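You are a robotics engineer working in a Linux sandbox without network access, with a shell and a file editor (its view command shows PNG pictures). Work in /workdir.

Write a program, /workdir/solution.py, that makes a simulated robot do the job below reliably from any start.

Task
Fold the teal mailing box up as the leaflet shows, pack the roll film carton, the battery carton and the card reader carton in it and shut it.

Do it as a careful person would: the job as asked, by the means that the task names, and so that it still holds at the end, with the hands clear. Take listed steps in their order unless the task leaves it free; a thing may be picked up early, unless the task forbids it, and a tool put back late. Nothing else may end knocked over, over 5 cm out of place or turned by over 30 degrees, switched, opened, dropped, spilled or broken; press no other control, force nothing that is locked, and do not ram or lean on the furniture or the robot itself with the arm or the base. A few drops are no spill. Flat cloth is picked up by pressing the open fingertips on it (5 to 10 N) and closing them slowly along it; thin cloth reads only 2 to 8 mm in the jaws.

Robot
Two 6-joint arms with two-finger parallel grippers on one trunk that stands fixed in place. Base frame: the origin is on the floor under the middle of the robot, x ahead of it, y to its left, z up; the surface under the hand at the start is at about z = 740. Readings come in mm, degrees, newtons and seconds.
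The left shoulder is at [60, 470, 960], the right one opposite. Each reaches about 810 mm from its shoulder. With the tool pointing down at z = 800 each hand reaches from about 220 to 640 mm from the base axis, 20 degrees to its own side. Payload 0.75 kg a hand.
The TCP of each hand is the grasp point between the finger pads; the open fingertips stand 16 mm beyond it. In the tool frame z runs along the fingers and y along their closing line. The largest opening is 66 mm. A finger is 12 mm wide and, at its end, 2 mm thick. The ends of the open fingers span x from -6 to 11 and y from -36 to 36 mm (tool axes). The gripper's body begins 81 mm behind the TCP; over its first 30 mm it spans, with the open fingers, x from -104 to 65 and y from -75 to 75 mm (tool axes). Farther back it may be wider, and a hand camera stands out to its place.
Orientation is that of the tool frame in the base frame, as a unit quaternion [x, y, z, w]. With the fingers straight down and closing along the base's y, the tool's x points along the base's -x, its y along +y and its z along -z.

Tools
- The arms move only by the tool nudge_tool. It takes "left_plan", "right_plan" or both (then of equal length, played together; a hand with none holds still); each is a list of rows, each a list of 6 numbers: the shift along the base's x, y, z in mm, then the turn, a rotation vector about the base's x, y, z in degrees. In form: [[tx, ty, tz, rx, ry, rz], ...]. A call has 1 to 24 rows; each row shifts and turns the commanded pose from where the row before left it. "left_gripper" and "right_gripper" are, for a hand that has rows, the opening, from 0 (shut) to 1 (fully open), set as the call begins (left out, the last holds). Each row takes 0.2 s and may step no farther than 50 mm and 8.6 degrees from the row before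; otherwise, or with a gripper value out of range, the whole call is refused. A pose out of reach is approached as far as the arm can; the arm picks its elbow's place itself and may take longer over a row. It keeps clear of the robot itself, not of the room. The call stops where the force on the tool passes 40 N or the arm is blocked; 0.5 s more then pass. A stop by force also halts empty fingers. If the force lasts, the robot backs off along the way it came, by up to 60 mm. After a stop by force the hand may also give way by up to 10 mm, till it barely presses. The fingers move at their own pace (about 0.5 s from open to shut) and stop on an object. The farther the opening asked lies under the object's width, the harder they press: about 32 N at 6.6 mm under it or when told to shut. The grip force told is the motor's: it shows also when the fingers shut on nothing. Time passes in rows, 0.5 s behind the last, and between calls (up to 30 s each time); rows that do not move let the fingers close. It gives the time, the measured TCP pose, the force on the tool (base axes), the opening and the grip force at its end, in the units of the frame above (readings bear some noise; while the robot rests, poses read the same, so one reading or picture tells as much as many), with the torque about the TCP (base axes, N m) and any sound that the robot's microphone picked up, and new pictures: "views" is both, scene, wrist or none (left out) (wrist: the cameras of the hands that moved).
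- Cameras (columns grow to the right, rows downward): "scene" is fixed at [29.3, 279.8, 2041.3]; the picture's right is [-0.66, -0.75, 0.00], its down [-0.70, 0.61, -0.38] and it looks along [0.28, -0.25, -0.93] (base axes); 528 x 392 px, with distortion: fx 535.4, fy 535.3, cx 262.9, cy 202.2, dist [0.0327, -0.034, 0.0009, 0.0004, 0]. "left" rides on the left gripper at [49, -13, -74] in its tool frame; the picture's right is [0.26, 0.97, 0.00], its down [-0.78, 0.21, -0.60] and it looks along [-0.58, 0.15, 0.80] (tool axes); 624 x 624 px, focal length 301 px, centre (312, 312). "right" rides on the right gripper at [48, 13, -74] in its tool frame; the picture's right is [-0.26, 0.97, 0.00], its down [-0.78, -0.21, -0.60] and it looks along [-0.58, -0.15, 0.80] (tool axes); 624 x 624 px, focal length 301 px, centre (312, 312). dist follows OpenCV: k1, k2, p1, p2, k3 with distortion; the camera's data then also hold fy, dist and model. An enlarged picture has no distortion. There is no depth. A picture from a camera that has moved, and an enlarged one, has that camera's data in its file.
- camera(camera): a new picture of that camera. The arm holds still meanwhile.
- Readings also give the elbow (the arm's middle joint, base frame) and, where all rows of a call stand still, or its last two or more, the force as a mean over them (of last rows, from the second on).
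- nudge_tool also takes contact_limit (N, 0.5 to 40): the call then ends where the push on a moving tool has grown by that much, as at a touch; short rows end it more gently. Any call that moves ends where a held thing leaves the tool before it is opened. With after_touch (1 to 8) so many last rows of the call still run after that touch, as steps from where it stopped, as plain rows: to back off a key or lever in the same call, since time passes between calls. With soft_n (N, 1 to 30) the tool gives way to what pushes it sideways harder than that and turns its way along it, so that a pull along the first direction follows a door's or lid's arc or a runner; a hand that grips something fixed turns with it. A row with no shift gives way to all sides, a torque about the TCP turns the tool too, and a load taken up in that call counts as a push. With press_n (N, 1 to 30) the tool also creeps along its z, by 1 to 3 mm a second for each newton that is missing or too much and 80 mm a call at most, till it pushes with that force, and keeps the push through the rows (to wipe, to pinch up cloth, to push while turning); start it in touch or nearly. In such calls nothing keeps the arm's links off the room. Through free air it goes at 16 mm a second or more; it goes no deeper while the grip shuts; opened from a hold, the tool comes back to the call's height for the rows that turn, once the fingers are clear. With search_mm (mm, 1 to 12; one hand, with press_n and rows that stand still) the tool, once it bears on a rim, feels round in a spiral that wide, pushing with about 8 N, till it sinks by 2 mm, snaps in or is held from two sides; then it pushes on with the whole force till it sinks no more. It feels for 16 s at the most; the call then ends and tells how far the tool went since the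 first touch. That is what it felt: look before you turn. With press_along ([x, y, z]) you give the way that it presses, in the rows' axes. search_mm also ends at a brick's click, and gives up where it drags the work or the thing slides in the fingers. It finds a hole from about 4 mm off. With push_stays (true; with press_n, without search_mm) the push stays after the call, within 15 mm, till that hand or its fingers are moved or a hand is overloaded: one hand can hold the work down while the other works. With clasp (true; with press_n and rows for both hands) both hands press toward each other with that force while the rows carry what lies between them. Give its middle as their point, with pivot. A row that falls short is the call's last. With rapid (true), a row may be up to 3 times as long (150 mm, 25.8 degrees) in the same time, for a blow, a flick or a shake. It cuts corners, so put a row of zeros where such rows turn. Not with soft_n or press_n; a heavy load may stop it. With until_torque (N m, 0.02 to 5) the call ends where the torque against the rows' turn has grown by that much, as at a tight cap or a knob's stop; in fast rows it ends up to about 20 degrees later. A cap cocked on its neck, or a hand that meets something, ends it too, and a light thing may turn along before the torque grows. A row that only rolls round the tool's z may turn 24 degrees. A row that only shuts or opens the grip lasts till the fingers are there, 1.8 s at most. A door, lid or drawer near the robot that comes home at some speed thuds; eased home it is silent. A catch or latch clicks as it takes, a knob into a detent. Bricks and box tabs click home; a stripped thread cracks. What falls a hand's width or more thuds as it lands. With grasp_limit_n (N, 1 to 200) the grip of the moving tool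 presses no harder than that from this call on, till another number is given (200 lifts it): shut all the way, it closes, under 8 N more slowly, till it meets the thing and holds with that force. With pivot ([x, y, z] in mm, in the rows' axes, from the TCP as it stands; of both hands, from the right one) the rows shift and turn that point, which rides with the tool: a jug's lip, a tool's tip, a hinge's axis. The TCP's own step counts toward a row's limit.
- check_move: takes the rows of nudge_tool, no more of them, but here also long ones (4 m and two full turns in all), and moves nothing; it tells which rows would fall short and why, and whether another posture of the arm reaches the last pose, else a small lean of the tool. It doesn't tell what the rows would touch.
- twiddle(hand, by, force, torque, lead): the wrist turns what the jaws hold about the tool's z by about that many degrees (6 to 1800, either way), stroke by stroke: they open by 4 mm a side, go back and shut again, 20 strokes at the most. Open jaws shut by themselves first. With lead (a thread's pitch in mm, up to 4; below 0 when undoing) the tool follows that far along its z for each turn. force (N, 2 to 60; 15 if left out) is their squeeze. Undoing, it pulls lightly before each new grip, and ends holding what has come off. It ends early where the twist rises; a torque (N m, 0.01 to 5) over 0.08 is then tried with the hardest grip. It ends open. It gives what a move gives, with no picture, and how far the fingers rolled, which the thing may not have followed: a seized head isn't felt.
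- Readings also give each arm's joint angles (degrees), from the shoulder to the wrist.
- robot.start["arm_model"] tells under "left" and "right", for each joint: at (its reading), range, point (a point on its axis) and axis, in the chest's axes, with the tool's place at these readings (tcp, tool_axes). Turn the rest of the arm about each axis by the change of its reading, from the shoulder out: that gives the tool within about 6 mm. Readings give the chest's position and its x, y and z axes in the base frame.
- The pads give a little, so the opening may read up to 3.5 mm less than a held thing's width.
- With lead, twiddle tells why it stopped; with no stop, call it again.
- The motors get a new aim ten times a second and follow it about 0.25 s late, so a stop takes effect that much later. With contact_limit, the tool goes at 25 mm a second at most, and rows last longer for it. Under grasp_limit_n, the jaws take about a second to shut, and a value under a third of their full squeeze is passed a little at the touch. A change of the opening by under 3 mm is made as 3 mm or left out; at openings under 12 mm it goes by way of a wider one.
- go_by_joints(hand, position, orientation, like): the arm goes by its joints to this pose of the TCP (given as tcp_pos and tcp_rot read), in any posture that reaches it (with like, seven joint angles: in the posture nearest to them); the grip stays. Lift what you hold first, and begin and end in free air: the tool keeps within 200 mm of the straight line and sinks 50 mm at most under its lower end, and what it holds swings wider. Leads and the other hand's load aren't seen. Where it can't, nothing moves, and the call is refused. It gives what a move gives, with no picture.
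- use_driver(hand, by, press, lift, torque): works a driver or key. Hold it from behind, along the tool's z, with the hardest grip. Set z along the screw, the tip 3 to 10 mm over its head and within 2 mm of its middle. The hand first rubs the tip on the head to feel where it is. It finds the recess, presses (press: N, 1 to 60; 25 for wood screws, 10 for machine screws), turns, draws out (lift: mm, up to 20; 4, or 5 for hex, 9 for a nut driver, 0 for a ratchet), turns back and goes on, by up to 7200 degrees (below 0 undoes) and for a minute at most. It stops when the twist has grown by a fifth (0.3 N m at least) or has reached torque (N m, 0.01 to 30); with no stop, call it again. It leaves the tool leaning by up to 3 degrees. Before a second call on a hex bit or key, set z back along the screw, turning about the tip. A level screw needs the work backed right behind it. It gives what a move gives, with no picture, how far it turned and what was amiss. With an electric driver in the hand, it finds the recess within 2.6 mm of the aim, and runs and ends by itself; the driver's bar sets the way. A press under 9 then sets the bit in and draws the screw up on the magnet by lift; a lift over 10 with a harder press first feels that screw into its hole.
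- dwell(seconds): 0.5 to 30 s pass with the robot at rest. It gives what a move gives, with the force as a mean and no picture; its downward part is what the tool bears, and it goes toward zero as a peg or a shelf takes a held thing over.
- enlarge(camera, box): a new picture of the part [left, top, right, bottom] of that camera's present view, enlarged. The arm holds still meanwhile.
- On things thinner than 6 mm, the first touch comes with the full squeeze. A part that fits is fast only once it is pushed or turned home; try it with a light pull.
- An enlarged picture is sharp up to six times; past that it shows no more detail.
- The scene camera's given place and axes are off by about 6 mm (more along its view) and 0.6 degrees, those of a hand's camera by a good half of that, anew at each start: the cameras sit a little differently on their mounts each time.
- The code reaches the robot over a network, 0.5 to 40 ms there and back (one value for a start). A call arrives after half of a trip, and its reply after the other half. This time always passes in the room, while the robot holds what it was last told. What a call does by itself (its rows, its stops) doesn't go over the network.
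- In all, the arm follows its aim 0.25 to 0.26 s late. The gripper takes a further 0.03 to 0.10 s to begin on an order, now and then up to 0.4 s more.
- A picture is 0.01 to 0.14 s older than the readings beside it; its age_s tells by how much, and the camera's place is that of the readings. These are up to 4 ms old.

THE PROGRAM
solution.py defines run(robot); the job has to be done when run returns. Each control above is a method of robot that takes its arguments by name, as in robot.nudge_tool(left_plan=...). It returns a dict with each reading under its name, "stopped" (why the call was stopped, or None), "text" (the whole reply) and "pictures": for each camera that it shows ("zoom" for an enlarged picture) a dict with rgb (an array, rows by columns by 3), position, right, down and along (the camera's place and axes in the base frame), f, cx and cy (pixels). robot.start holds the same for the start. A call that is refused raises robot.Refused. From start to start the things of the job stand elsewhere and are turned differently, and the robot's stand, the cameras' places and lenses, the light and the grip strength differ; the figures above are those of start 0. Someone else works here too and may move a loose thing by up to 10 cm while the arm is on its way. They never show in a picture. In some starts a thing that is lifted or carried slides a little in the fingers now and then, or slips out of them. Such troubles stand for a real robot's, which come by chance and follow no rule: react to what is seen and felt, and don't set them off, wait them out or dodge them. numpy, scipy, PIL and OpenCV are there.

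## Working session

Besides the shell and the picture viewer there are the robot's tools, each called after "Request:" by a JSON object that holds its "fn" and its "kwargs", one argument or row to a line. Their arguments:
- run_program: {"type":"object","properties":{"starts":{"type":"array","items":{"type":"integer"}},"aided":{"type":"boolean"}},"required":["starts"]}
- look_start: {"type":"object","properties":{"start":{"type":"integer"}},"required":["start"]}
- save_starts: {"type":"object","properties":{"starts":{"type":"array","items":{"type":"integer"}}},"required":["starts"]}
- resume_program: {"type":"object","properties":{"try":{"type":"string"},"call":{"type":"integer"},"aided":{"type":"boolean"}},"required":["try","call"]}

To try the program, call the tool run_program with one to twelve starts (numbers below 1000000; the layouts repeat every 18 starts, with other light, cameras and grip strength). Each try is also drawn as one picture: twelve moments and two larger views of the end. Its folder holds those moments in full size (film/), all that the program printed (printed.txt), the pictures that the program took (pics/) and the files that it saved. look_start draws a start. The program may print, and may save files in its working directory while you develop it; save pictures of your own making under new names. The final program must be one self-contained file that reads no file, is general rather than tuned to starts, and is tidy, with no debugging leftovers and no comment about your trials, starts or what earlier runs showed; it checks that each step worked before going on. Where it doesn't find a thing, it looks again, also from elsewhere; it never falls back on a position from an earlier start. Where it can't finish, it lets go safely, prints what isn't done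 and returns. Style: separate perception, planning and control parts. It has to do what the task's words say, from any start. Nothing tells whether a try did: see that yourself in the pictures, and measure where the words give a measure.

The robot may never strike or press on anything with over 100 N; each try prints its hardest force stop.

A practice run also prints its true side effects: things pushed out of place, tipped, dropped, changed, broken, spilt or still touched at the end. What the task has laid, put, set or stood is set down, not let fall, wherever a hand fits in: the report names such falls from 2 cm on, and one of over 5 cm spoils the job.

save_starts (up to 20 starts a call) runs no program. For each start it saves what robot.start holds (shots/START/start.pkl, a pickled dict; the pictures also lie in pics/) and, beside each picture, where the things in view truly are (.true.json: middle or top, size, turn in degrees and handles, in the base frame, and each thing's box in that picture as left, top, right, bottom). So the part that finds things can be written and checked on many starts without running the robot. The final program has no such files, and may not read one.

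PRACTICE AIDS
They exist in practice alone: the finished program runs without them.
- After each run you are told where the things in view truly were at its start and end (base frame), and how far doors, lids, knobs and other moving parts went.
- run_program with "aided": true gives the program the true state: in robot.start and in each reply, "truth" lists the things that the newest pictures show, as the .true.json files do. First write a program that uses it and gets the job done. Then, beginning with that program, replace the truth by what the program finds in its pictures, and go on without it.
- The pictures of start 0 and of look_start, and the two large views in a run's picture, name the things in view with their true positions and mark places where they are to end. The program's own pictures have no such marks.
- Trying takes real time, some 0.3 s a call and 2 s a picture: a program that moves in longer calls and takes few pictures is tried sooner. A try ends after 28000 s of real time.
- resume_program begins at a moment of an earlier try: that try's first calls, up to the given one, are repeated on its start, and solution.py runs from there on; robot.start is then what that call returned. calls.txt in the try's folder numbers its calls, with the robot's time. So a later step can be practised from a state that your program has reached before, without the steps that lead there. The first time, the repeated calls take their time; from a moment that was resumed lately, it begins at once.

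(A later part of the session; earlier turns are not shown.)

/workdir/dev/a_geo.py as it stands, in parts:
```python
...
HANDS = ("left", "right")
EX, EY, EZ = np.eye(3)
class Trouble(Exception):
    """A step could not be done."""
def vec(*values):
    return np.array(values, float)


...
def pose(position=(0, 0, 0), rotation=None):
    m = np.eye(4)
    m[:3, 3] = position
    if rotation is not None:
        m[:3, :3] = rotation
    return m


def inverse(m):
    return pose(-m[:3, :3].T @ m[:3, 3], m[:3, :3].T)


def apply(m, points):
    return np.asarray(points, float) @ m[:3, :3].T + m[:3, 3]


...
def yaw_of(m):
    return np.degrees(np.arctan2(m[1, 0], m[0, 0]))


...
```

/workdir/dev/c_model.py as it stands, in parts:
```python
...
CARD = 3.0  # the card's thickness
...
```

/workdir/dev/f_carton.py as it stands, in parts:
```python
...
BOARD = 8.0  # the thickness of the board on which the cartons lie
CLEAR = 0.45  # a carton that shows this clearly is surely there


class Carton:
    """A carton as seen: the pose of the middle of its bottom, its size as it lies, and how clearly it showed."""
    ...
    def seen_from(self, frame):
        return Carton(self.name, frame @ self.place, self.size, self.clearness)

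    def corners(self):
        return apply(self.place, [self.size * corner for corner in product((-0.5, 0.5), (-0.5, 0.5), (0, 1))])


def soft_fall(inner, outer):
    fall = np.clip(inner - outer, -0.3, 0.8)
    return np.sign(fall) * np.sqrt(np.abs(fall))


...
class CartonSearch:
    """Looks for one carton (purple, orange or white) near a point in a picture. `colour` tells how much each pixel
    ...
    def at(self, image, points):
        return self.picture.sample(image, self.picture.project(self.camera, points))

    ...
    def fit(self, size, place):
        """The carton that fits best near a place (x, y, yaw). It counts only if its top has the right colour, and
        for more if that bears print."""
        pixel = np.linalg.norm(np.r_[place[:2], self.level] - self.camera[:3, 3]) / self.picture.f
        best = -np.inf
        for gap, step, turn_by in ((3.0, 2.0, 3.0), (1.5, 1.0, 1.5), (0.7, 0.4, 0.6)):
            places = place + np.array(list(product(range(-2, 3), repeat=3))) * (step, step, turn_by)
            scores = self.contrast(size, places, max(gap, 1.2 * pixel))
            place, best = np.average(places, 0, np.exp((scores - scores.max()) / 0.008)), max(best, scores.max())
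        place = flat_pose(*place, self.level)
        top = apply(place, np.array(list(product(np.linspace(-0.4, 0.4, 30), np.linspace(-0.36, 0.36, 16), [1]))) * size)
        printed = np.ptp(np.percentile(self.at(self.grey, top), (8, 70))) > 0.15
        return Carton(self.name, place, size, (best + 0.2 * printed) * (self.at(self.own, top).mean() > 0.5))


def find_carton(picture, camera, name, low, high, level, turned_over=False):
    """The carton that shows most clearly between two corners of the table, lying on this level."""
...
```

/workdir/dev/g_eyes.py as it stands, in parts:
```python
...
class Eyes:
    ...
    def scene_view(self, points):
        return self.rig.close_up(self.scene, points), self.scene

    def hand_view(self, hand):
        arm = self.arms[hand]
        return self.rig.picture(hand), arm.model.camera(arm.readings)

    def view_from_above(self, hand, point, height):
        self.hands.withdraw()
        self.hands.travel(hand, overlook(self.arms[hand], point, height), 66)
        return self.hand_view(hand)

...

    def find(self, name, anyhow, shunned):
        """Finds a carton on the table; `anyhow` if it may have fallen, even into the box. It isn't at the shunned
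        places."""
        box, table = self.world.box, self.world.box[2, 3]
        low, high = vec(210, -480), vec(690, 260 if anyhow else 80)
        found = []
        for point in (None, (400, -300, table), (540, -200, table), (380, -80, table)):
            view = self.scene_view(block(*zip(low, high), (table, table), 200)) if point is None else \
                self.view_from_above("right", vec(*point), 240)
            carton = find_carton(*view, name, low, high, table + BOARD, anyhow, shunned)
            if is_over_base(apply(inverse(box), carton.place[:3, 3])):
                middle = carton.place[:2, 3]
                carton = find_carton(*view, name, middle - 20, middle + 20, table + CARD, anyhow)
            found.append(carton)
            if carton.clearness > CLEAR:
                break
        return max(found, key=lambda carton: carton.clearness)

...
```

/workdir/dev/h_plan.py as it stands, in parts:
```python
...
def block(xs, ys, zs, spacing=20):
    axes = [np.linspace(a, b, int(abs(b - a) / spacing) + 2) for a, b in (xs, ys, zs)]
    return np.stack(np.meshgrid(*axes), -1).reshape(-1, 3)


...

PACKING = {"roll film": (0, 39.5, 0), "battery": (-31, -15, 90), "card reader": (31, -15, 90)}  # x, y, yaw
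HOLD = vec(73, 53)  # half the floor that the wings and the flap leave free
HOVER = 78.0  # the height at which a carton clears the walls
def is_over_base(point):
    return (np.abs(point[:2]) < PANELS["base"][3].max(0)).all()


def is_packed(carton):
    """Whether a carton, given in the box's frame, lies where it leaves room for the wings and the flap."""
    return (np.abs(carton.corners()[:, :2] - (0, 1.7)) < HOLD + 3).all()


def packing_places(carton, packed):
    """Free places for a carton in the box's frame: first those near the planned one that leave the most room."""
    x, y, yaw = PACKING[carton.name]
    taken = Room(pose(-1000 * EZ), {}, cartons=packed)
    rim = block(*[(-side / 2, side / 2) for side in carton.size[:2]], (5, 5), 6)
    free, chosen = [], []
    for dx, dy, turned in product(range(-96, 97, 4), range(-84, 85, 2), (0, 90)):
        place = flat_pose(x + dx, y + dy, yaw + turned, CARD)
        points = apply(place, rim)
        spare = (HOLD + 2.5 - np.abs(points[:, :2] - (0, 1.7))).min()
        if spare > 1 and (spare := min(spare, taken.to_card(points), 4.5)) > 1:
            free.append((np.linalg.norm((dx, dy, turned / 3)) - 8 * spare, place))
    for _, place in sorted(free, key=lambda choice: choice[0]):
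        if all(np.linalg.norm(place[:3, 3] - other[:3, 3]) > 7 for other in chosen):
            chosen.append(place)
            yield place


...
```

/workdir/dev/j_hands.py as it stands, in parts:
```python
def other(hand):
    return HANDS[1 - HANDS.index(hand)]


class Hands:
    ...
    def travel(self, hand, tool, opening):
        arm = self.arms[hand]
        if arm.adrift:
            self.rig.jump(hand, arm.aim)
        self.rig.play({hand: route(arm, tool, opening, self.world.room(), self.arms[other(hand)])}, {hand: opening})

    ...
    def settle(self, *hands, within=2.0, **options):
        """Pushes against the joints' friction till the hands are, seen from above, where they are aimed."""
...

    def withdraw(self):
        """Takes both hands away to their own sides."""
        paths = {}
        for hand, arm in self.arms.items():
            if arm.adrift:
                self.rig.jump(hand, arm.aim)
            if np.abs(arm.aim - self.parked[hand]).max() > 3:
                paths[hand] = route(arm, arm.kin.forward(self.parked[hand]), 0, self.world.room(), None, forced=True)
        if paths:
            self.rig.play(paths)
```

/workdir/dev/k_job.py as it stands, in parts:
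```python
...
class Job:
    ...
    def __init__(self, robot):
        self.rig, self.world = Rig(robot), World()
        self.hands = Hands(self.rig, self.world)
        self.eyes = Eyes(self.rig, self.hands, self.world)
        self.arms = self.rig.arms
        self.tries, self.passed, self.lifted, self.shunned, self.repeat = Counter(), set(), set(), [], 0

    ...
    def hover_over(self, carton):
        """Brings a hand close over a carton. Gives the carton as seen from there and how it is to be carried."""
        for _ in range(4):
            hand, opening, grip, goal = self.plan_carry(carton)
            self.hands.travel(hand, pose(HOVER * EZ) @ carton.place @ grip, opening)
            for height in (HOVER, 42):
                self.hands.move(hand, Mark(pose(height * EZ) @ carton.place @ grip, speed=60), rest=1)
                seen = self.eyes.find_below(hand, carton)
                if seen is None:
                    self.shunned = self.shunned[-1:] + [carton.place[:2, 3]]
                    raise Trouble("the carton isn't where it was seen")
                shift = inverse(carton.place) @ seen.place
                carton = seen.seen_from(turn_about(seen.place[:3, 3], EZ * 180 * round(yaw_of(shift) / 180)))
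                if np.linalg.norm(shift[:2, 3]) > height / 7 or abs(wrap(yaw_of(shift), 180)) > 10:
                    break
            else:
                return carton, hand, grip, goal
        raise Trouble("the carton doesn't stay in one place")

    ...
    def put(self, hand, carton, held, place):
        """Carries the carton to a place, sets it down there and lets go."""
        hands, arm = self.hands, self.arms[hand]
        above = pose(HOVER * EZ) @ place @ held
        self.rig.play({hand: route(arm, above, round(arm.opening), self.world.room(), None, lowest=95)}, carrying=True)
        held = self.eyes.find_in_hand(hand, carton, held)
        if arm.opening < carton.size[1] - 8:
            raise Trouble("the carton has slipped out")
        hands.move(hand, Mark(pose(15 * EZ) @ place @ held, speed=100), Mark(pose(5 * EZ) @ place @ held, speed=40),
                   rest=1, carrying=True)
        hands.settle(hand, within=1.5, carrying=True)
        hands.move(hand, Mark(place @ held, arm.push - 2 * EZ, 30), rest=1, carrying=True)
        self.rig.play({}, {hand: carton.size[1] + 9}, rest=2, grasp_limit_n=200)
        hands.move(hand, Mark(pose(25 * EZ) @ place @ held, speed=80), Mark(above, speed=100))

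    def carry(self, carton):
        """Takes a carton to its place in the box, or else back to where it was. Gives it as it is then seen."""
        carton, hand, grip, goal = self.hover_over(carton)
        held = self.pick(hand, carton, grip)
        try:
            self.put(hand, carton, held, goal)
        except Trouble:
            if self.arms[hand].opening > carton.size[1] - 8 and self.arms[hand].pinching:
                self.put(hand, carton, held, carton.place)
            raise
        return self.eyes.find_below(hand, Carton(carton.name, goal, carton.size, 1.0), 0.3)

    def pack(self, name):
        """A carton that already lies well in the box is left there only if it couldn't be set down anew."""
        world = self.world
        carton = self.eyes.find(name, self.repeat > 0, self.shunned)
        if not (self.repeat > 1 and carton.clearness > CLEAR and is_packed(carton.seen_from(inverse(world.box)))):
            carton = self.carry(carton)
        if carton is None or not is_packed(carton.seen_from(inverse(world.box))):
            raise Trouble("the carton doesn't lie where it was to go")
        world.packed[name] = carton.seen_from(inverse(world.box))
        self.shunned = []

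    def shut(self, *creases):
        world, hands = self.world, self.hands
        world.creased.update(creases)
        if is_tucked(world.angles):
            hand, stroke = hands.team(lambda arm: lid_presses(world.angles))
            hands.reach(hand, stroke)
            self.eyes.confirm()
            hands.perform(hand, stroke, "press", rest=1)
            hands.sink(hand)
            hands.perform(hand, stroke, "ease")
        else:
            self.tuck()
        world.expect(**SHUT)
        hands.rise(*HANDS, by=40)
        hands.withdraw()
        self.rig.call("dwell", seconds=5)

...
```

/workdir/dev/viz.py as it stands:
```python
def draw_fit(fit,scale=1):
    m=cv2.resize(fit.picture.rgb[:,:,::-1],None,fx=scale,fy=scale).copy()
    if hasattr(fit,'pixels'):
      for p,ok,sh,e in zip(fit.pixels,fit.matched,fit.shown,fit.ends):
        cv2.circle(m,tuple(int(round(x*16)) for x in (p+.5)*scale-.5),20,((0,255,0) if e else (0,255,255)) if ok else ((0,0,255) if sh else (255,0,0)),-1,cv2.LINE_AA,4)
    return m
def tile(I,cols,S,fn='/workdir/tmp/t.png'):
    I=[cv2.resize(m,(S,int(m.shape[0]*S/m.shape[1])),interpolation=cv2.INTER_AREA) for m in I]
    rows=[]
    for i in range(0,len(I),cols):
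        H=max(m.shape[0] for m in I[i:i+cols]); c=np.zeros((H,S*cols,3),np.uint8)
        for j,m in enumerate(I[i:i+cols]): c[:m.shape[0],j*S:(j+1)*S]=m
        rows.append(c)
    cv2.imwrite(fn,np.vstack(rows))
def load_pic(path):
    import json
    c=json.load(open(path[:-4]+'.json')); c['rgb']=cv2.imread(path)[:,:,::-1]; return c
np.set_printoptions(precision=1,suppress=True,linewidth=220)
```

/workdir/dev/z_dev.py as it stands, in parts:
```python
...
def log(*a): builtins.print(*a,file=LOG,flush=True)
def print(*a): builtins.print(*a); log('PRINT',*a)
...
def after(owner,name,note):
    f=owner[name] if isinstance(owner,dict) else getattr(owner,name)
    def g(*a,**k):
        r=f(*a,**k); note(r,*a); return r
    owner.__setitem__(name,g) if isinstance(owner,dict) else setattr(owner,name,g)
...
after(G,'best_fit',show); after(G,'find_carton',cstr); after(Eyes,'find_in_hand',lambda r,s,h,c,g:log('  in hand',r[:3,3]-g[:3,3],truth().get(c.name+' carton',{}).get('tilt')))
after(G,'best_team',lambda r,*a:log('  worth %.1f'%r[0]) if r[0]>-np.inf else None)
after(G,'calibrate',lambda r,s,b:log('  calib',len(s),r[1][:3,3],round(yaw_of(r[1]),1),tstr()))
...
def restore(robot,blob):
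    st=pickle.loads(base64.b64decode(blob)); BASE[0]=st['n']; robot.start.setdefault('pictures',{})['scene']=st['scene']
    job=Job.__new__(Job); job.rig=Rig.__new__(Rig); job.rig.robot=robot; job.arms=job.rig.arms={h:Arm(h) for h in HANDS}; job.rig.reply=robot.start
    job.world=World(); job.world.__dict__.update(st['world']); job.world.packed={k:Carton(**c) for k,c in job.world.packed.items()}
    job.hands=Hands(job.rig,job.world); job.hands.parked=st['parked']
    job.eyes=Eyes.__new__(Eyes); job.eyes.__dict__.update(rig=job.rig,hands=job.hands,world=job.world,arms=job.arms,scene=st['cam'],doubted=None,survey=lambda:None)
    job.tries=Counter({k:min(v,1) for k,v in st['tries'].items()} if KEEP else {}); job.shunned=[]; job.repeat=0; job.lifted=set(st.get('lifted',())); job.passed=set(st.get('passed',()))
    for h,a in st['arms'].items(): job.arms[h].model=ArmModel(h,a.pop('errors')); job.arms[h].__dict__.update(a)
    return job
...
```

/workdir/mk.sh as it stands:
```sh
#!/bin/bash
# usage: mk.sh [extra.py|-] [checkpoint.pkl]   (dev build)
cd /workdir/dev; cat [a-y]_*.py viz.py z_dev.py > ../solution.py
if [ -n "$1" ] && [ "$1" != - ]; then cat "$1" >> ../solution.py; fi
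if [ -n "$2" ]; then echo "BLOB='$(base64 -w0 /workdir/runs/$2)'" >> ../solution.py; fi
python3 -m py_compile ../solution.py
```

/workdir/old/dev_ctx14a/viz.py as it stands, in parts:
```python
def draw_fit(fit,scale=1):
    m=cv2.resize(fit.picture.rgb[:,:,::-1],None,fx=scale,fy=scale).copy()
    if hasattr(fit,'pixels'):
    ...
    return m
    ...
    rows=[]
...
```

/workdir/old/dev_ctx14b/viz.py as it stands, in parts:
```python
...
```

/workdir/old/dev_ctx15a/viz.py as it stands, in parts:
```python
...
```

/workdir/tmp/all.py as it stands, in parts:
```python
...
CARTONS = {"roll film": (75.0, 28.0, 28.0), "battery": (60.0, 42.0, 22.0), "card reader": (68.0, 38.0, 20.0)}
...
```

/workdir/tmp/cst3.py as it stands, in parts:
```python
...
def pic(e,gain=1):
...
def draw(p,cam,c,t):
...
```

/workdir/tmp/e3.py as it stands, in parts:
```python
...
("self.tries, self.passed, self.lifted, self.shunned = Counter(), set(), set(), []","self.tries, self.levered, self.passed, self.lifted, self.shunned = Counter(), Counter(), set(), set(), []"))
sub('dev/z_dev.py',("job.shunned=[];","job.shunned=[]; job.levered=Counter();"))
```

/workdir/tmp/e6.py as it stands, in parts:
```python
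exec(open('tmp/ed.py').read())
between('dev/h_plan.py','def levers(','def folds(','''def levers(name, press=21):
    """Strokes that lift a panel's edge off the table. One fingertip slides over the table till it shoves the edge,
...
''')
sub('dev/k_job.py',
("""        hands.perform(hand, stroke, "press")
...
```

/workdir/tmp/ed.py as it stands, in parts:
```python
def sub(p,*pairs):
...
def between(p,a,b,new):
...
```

```bash
cd /workdir && cat tmp/cst3.py; cat > tmp/c9.py <<'EOF'
__name__='x'; exec(open('tmp/cst3.py').read())
I=[]
for e in D:
    if (e['run'],e['call']) in (('057/19',480),('070/27',485),('055/2',629),('057/19',478)):
        n=e['want']; p=pic(e); x,y,z,yaw,_=e['T'][n]; m=vec(x,y)
        c=find_carton(p,e['cam'],n,m-45,m+45,z-CARTONS[n][2]/2-0.7); print(e['run'],e['call'],n,c.clearness,e['T'][n]); I.append(draw(p,e['cam'],c,n))
tile(I,4,390)
EOF
python3 tmp/c9.py
```

```text
import pickle,sys,collections,glob
exec(''.join(open(f).read() for f in sorted(glob.glob('/workdir/dev/[a-y]_*.py')))+open('dev/viz.py').read())
D=pickle.load(open('tmp/cds.pkl','rb'))
def pic(e,gain=1):
    p=dict(e['pic']); p['rgb']=np.clip(cv2.imdecode(p['rgb'],1)*float(gain),0,255).astype(np.uint8); return Picture(p)
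def draw(p,cam,c,t):
    m=p.rgb[:,:,::-1].copy(); P=p.project(cam,c.corners())
    for a,b in((1,3),(3,7),(7,5),(5,1)): cv2.line(m,tuple(P[a].round().astype(int)),tuple(P[b].round().astype(int)),(0,0,255),1,cv2.LINE_AA)
    cv2.putText(m,t+' %.2f'%c.clearness,(4,24),0,0.8,(255,0,0),2,cv2.LINE_AA); return m
if __name__=='__main__':
  I=[]
  for e in D:
    if (e['run'],e['call']) in (('057/19',480),('070/27',485),('055/2',629),('070/20',454),('070/32',797),('070/25',491)):
        n=e['want']; p=pic(e); x,y,z,yaw,_=e['T'][n]; lev=z-CARTONS[n][2]/2-0.7; m=vec(x,y)
        I.append(draw(p,e['cam'],find_carton(p,e['cam'],n,m-45,m+45,lev),e['run']))
  for k in(564,566):
    p=Picture(load_pic(f'runs/074_start38/pics/{k}_right.png')); m=vec(577,-229)
    I.append(draw(p,p.told_pose,find_carton(p,p.told_pose,'card reader',m-45,m+45,748),'074/38'))
  tile(I,4,390)
055/2 629 card reader 0.860625398159027 (577.0, -229.0, 758.0, -97.0, 0)
057/19 478 roll film 0.9735068798065185 (604.0, -172.0, 762.0, 100.0, 0)
057/19 480 roll film 0.0 (568.0, -175.0, 762.0, 99.0, 0)
070/27 485 card reader 0.594289493560791 (348.0, -269.0, 758.0, 90.0, 0)
```

View /workdir/tmp/t.png

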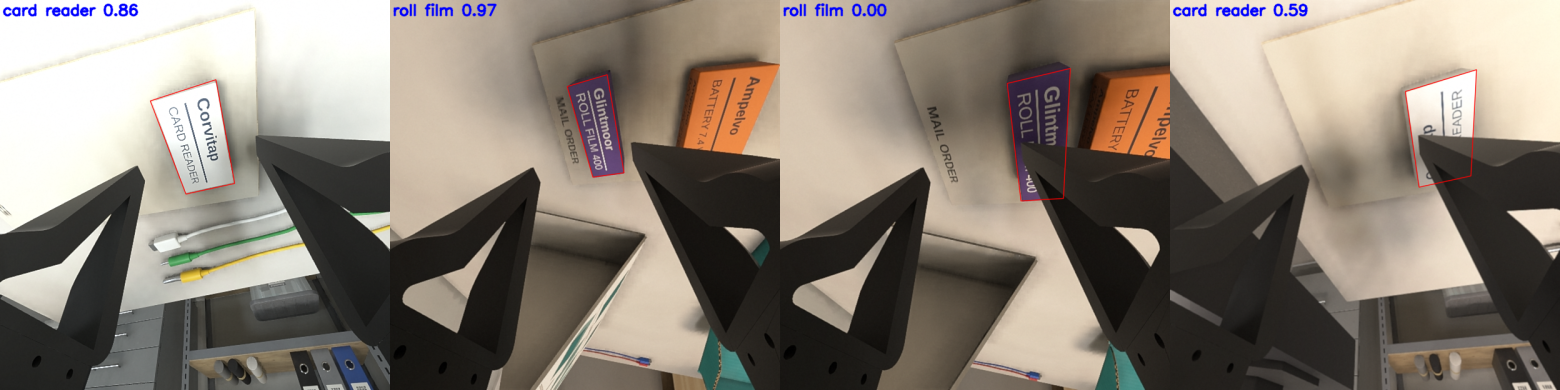

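```bash
cd /workdir && cat > tmp/e1.py <<'EOF'
exec(open('tmp/ed.py').read())
sub('dev/f_carton.py',
 ('CLEAR = 0.45  # a carton that shows this clearly is surely there\n',
  'CLEAR, FAINT = 0.65, 0.45  # a carton that shows more clearly is surely there, one that shows more faintly is not\n'),
 ('''    def corners(self):
        return apply(self.place, [self.size * corner for corner in product((-0.5, 0.5), (-0.5, 0.5), (0, 1))])
''','''    def corners(self):
        return apply(self.place, [self.size * corner for corner in product((-0.5, 0.5), (-0.5, 0.5), (0, 1))])

    def overlaps(self, other):
        """Whether, seen from above, more than its rim lies over another carton."""
        core = np.array(list(product(*[np.linspace(-1, 1, 9)] * 2, [0]))) * (self.size / 2 - 3)
        return (np.abs(apply(inverse(other.place) @ self.place, core)[:, :2]) < other.size[:2] / 2).all(1).any()
'''),
 ('''        """The carton that fits best near a place (x, y, yaw). It counts only if its top has the right colour, and
        for more if that bears print."""''','''        """The carton that fits best near a place (x, y, yaw). It counts only if its top has the right colour, for
        more if that bears print, and for less if it would be lying on its side."""'''),
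 ('''        top = apply(place, np.array(list(product(np.linspace(-0.4, 0.4, 30), np.linspace(-0.36, 0.36, 16), [1]))) * size)
        printed = np.ptp(np.percentile(self.at(self.grey, top), (8, 70))) > 0.15
        return Carton(self.name, place, size, (best + 0.2 * printed) * (self.at(self.own, top).mean() > 0.5))
''','''        top = np.array(list(product(np.linspace(-0.4, 0.4, 30), np.linspace(-0.36, 0.36, 16), [1])))
        top = apply(place, top * size)
        printed = np.ptp(np.percentile(self.at(self.grey, top), (8, 70))) > 0.15
        clearness = best + 0.2 * printed - 0.15 * (size[2] > size[1])
        return Carton(self.name, place, size, clearness if self.at(self.own, top).mean() > 0.5 else 0.0)
'''))
s=open('dev/g_eyes.py').read()
s=s[:s.index('    def find(self, name, anyhow, shunned):')]+'''    def table_views(self, low, high, first):
        """Views of the table between two corners: one from the scene camera, and some from the right hand, which
        begin with the given one."""
        box, table = self.world.box, self.world.box[2, 3]
        spots = [None, (400, -300), (540, -200), (380, -80), box[:2, 3]]
        for spot in spots[first:] + spots[:first]:
            with suppress(Trouble):
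                if spot is None:
                    self.hands.withdraw()
                    yield self.scene_view(block(*zip(low, high), (table, table), 200))
                else:
                    yield self.view_from_above("right", vec(*spot, table), 240)

    def find(self, name, repeat):
        """Finds a carton on the table. If it has been tried before, it may have fallen, even into the box."""
        box, table, fallen = self.world.box, self.world.box[2, 3], repeat > 0
        low, high, best = vec(210, -480), vec(690, 260 if fallen else 80), None
        for view in self.table_views(low, high, max(repeat - 2, 0)):
            carton = find_carton(*view, name, low, high, table + BOARD, fallen)
            if is_over_base(apply(inverse(box), carton.place[:3, 3])):
                middle = carton.place[:2, 3]
                carton = find_carton(*view, name, middle - 20, middle + 20, table + CARD, fallen)
            if carton.clearness > CLEAR:
                return carton
            if carton.clearness > (best.clearness if best else FAINT):
                best = carton
        if best is None:
            raise Trouble("the carton isn't found")
        return best

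    def find_below(self, hand, carton):
        """The carton as the hand's camera sees it near where it is expected."""
        middle, level = carton.place[:2, 3], carton.place[2, 3]
        seen = find_carton(*self.hand_view(hand), carton.name, middle - 45, middle + 45, level,
                           turned_over=carton.size[2] > carton.size[1])
        if seen.clearness < FAINT:
            raise Trouble("the carton isn't seen under the hand")
        return seen

    def find_in_hand(self, hand, carton, grip):
        """The tool's pose in the frame of the carton that it holds, which may have slid along the fingers."""
        search = CartonSearch(self.hand_view(hand)[0], grip @ self.arms[hand].model.mount, carton.name, np.zeros(3))
        seen = max((search.fit(carton.size, vec(x, 0, 0)) for x in (-10, 0, 10)), key=lambda seen: seen.clearness)
        return pose((-seen.place[0, 3], 0, 0)) @ grip if seen.clearness > CLEAR else grip

'''
open('dev/g_eyes.py','w').write(s)
sub('dev/j_hands.py',
 ('''    def withdraw(self):
        """Takes both hands away to their own sides."""
        paths = {}
        for hand, arm in self.arms.items():
''','''    def withdraw(self, hands=HANDS):
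        """Takes the hands away to their own sides."""
        paths = {}
        for hand in hands:
            arm = self.arms[hand]
'''))
sub('dev/k_job.py',
 ('self.tries, self.passed, self.lifted, self.shunned, self.repeat = Counter(), set(), set(), [], 0','self.tries, self.passed, self.lifted, self.repeat = Counter(), set(), set(), 0'),
 ('''            self.hands.travel(hand, pose(HOVER * EZ) @ carton.place @ grip, opening)
''','''            self.hands.withdraw([other(hand)])
            self.hands.travel(hand, pose(HOVER * EZ) @ carton.place @ grip, opening)
'''),
 ('''                if seen is None:
                    self.shunned = self.shunned[-1:] + [carton.place[:2, 3]]
                    raise Trouble("the carton isn't where it was seen")
''',''),
 ('hands.settle(hand, within=1.5, carrying=True)','hands.settle(hand, within=2.5, carrying=True)'),
 ('Carton(carton.name, goal, carton.size, 1.0), 0.3)','Carton(carton.name, goal, carton.size, 1.0))'))
between('dev/k_job.py','    def pack(self, name):','    def shut(self','''    def pack(self, name):
        """A carton that already lies well in the box is left there only if it couldn't be set down anew."""
        world = self.world

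        def lies_well(carton):
            return is_packed(carton.seen_from(inverse(world.box)), world.packed.values())

        carton = self.eyes.find(name, self.repeat)
        if not (self.repeat > 1 and carton.clearness > CLEAR and lies_well(carton)):
            carton = self.carry(carton)
        if not lies_well(carton):
            raise Trouble("the carton doesn't lie where it was to go")
        world.packed[name] = carton.seen_from(inverse(world.box))

''')
sub('dev/h_plan.py',
 ('PACKING = {"roll film": (0, 39.5, 0), "battery": (-31, -15, 90), "card reader": (31, -15, 90)}','PACKING = {"roll film": (0, 40.5, 0), "battery": (-31, -14, 90), "card reader": (31, -16, 90)}'),
 ('HOLD = vec(73, 53)  # half the floor that the wings and the flap leave free','HOLD = vec(-76, -54.6), vec(76, 60)  # the corners of the floor that the wings and the flap leave free'),
 ('''def is_packed(carton):
    """Whether a carton, given in the box's frame, lies where it leaves room for the wings and the flap."""
    return (np.abs(carton.corners()[:, :2] - (0, 1.7)) < HOLD + 3).all()
''','''def depth_in_hold(points):
    return np.minimum(points[:, :2] - HOLD[0], HOLD[1] - points[:, :2]).min()


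def is_packed(carton, others):
    """Whether a carton, given in the box's frame, lies beside the others and leaves room for the wings and the flap."""
    return depth_in_hold(carton.corners()) > -0.5 and not any(map(carton.overlaps, others))
'''),
 ('spare = (HOLD + 2.5 - np.abs(points[:, :2] - (0, 1.7))).min()','spare = depth_in_hold(points)'))
sub('dev/z_dev.py',('job.shunned=[]; ',''))
EOF
python3 tmp/e1.py && cat tmp/ed.py && grep -n "HOLD" dev/*.py && sed -n '/def pack(/,/def shut/p' dev/k_job.py
```

```text
def sub(p,*pairs):
    s=open(p).read()
    for a,b in pairs:
        assert s.count(a)==1,(p,a,s.count(a)); s=s.replace(a,b)
    open(p,'w').write(s)
def between(p,a,b,new):
    s=open(p).read(); i=s.index(a); j=s.index(b,i) if b else len(s); open(p,'w').write(s[:i]+new+s[j:])
dev/h_plan.py:616:HOLD = vec(-76, -54.6), vec(76, 60)  # the corners of the floor that the wings and the flap leave free
dev/h_plan.py:625:    return np.minimum(points[:, :2] - HOLD[0], HOLD[1] - points[:, :2]).min()
    def pack(self, name):
        """A carton that already lies well in the box is left there only if it couldn't be set down anew."""
        world = self.world

        def lies_well(carton):
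            return is_packed(carton.seen_from(inverse(world.box)), world.packed.values())

        carton = self.eyes.find(name, self.repeat)
        if not (self.repeat > 1 and carton.clearness > CLEAR and lies_well(carton)):
            carton = self.carry(carton)
        if not lies_well(carton):
            raise Trouble("the carton doesn't lie where it was to go")
        world.packed[name] = carton.seen_from(inverse(world.box))

    def shut(self, *creases):
```

```bash
cd /workdir && cat > tmp/e2.py <<'EOF'
exec(open('tmp/ed.py').read())
sub('dev/z_dev.py',("after(G,'best_team'","after(CartonSearch,'fit',lambda r,s,*a:log('  hand fit',r.place[:2,3],round(yaw_of(r.place),1),'c%.2f'%r.clearness) if s.level==0 else None)\nafter(G,'best_team'"))
EOF
python3 tmp/e2.py; ./mk.sh - && (python3 dry.py 0 > tmp/d0.txt 2>&1 & python3 dry.py 15 > tmp/d15.txt 2>&1; wait; cat tmp/d0.txt tmp/d15.txt); grep -A14 "packing the" tmp/dry0/log.txt | head -20; sed -n '/^def across_crease/,/^def folds/p' dev/h_plan.py
```

```text
The box is folded, packed and shut.
0 calls 364 sim s 818 real 55 |155.] |wall 16.0 |wall 10.1 |155.] |wall 14.7 |wall -2.4 1.0 |ear -8.4 9.4 |ear 6.1 |172.] |ear 9.6 |ear 13.5 |wall 10.7 |110.] |wall 12.2 |wall 6.3 |wall 7.7 |50.]) 9.6 14.0 |wing 14.7 |wing 11.0 |60.]) 9.6 16.0 |wing 15.2 |wing 9.2 |43.]) 10.2 16.0 |flap 16.0 |flap 12.3 |ear 3.5 |ear -1.1 |wall 10.4 |carto |carto |carto |lid 9.6 |home 15.5 15.5
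The box is folded, packed and shut.
15 calls 398 sim s 908 real 69 |222.7 |195.6 |161.2 |131.6 |155.] |wall 16.0 |wall 10.1 |155.] |wall 14.7 |wall -2.4 1.0 |ear -10.0 9.4 |ear 6.1 |172.] |ear 6.7 |ear 10.7 |wall 10.7 |110.] |wall 12.2 |wall 6.3 |wall 7.7 |50.]) 9.6 14.0 |wing 14.7 |wing 11.0 |60.]) 9.6 16.0 |wing 15.2 |wing 9.2 |43.]) 10.2 16.0 |flap 16.0 |flap 12.3 |ear 3.5 |ear -1.1 |wall 10.4 |carto |carto |carto |lid 9.6 |home 15.5 15.5
== #282 t=663 real=49 packing the roll film carton 1
== #302 t=699 real=51 packing the battery carton 1
== #321 t=731 real=52 packing the card reader carton 1
== #340 t=763 real=53 shutting the lid 1
  worth 9.6
== #355 t=799 real=54 pressing the front wall home 1
  worth 15.5
  worth 15.5
PRINT The box is folded, packed and shut.
end real s 55 t 818.3999999999995 {'lifting the right side wall': 1, 'folding the right side wall': 1, 'lifting the left side wall': 1, 'folding the left side wall': 1, 'folding the left front ear': 1, 'folding the left back ear': 1, 'folding the right front ear': 1, 'folding the right back ear': 1, 'lifting the inner wall': 1, 'creasing the inner wall': 1, 'raising the front wall': 1, 'locking the inner wall': 1, 'lifting the right wing': 1, 'folding the right wing': 1, 'lifting the left wing': 1, 'folding the left wing': 1, 'lifting the lid flap': 1, 'folding the lid flap': 1, 'squaring the right back ear': 1, 'squaring the left back ear': 1, 'raising the back wall': 1, 'packing the roll film carton': 1, 'packing the battery carton': 1, 'packing the card reader carton': 1, 'shutting the lid': 1, 'pressing the front wall home': 1}
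def across_crease(name):
    """Ways to set the open jaws across a crease: the cost, the place along it, the tool's axes in the crease's
    frame, the side of the tool whose finger is the outer one, and the lean along the crease."""
    places = dict(wingL=(207, 195), wingR=(-207, -195), inner=(0, -15, 15)).get(name, (0, -25, 25, -45, 45))
    for (rank, along), lean, side in product(enumerate(places), (0, 12, -12, 25, -25), (1, -1)):
        yield 1.5 * rank + abs(lean) / 16, along, turn(EY * lean) @ np.diag([-side, side, -1.0]), side, lean


def levers(name, press=21):
    """Strokes that lift a panel's edge off the table. One fingertip slides over the table till it shoves the edge,
    and the other then presses on the card just inside the crease. The jaws pinch and the hand rocks over, the
    fingertip's lower corner leading. All along it pushes toward the crease, so that the squeeze bears on the edge."""
    frame, inset, shove = crease_frame({}, name), 5 if name == "inner" else 8, 5
    span = int(WIDTHS[name] + inset)
    for (cost, along, axes, side, lean), highest in product(across_crease(name), (46, 41)):
        def rocked(rock, span, back=0.0, height=0.0, down=0.0, inward=0.0, **more):
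            turned = frame[:3, :3] @ turn(EX * rock) @ turn(EZ * -5 * np.sign(lean)) @ axes
            pivot = apply(frame, (along, -inset - shove - back, CARD / 2 + height))
            push = -down * EZ - inward * frame[:3, 1]
            return Mark(placed(pivot, turned, lowest_tip(turned, span, -side)), push, **more)

        lifts = [rocked(highest * share, span - 4, 2 * share, 0, press, 7, speed=30)
                 for share in (0, 0.1, 0.25, 0.4, 0.6, 0.8, 1)]
        yield Stroke(span, cost + (46 - highest) / 2,
                     shove=[rocked(-5, span, -13, 15), rocked(-5, span, -13, 2, 2, speed=40),
                            rocked(-5, span, 0, 2, 2, 4, speed=25)],
                     press=[rocked(-2.5, span, 0, 0, press, 4)],
                     pinch=[rocked(-2.5, span - 2, 0, 0, press, 5, speed=10, opening=0)] * 2,
                     lift=lifts, ease=[rocked(highest - 5, span - 5, 1, 0, 4, speed=30)],
                     back=[rocked(highest - 10, span + 4, 0, 5, opening=span + 4)] * 2
                     + [rocked(15, span + 4, -4, 14, opening=span + 4)])


def folds(angles, name, deepest, opening=64):
```

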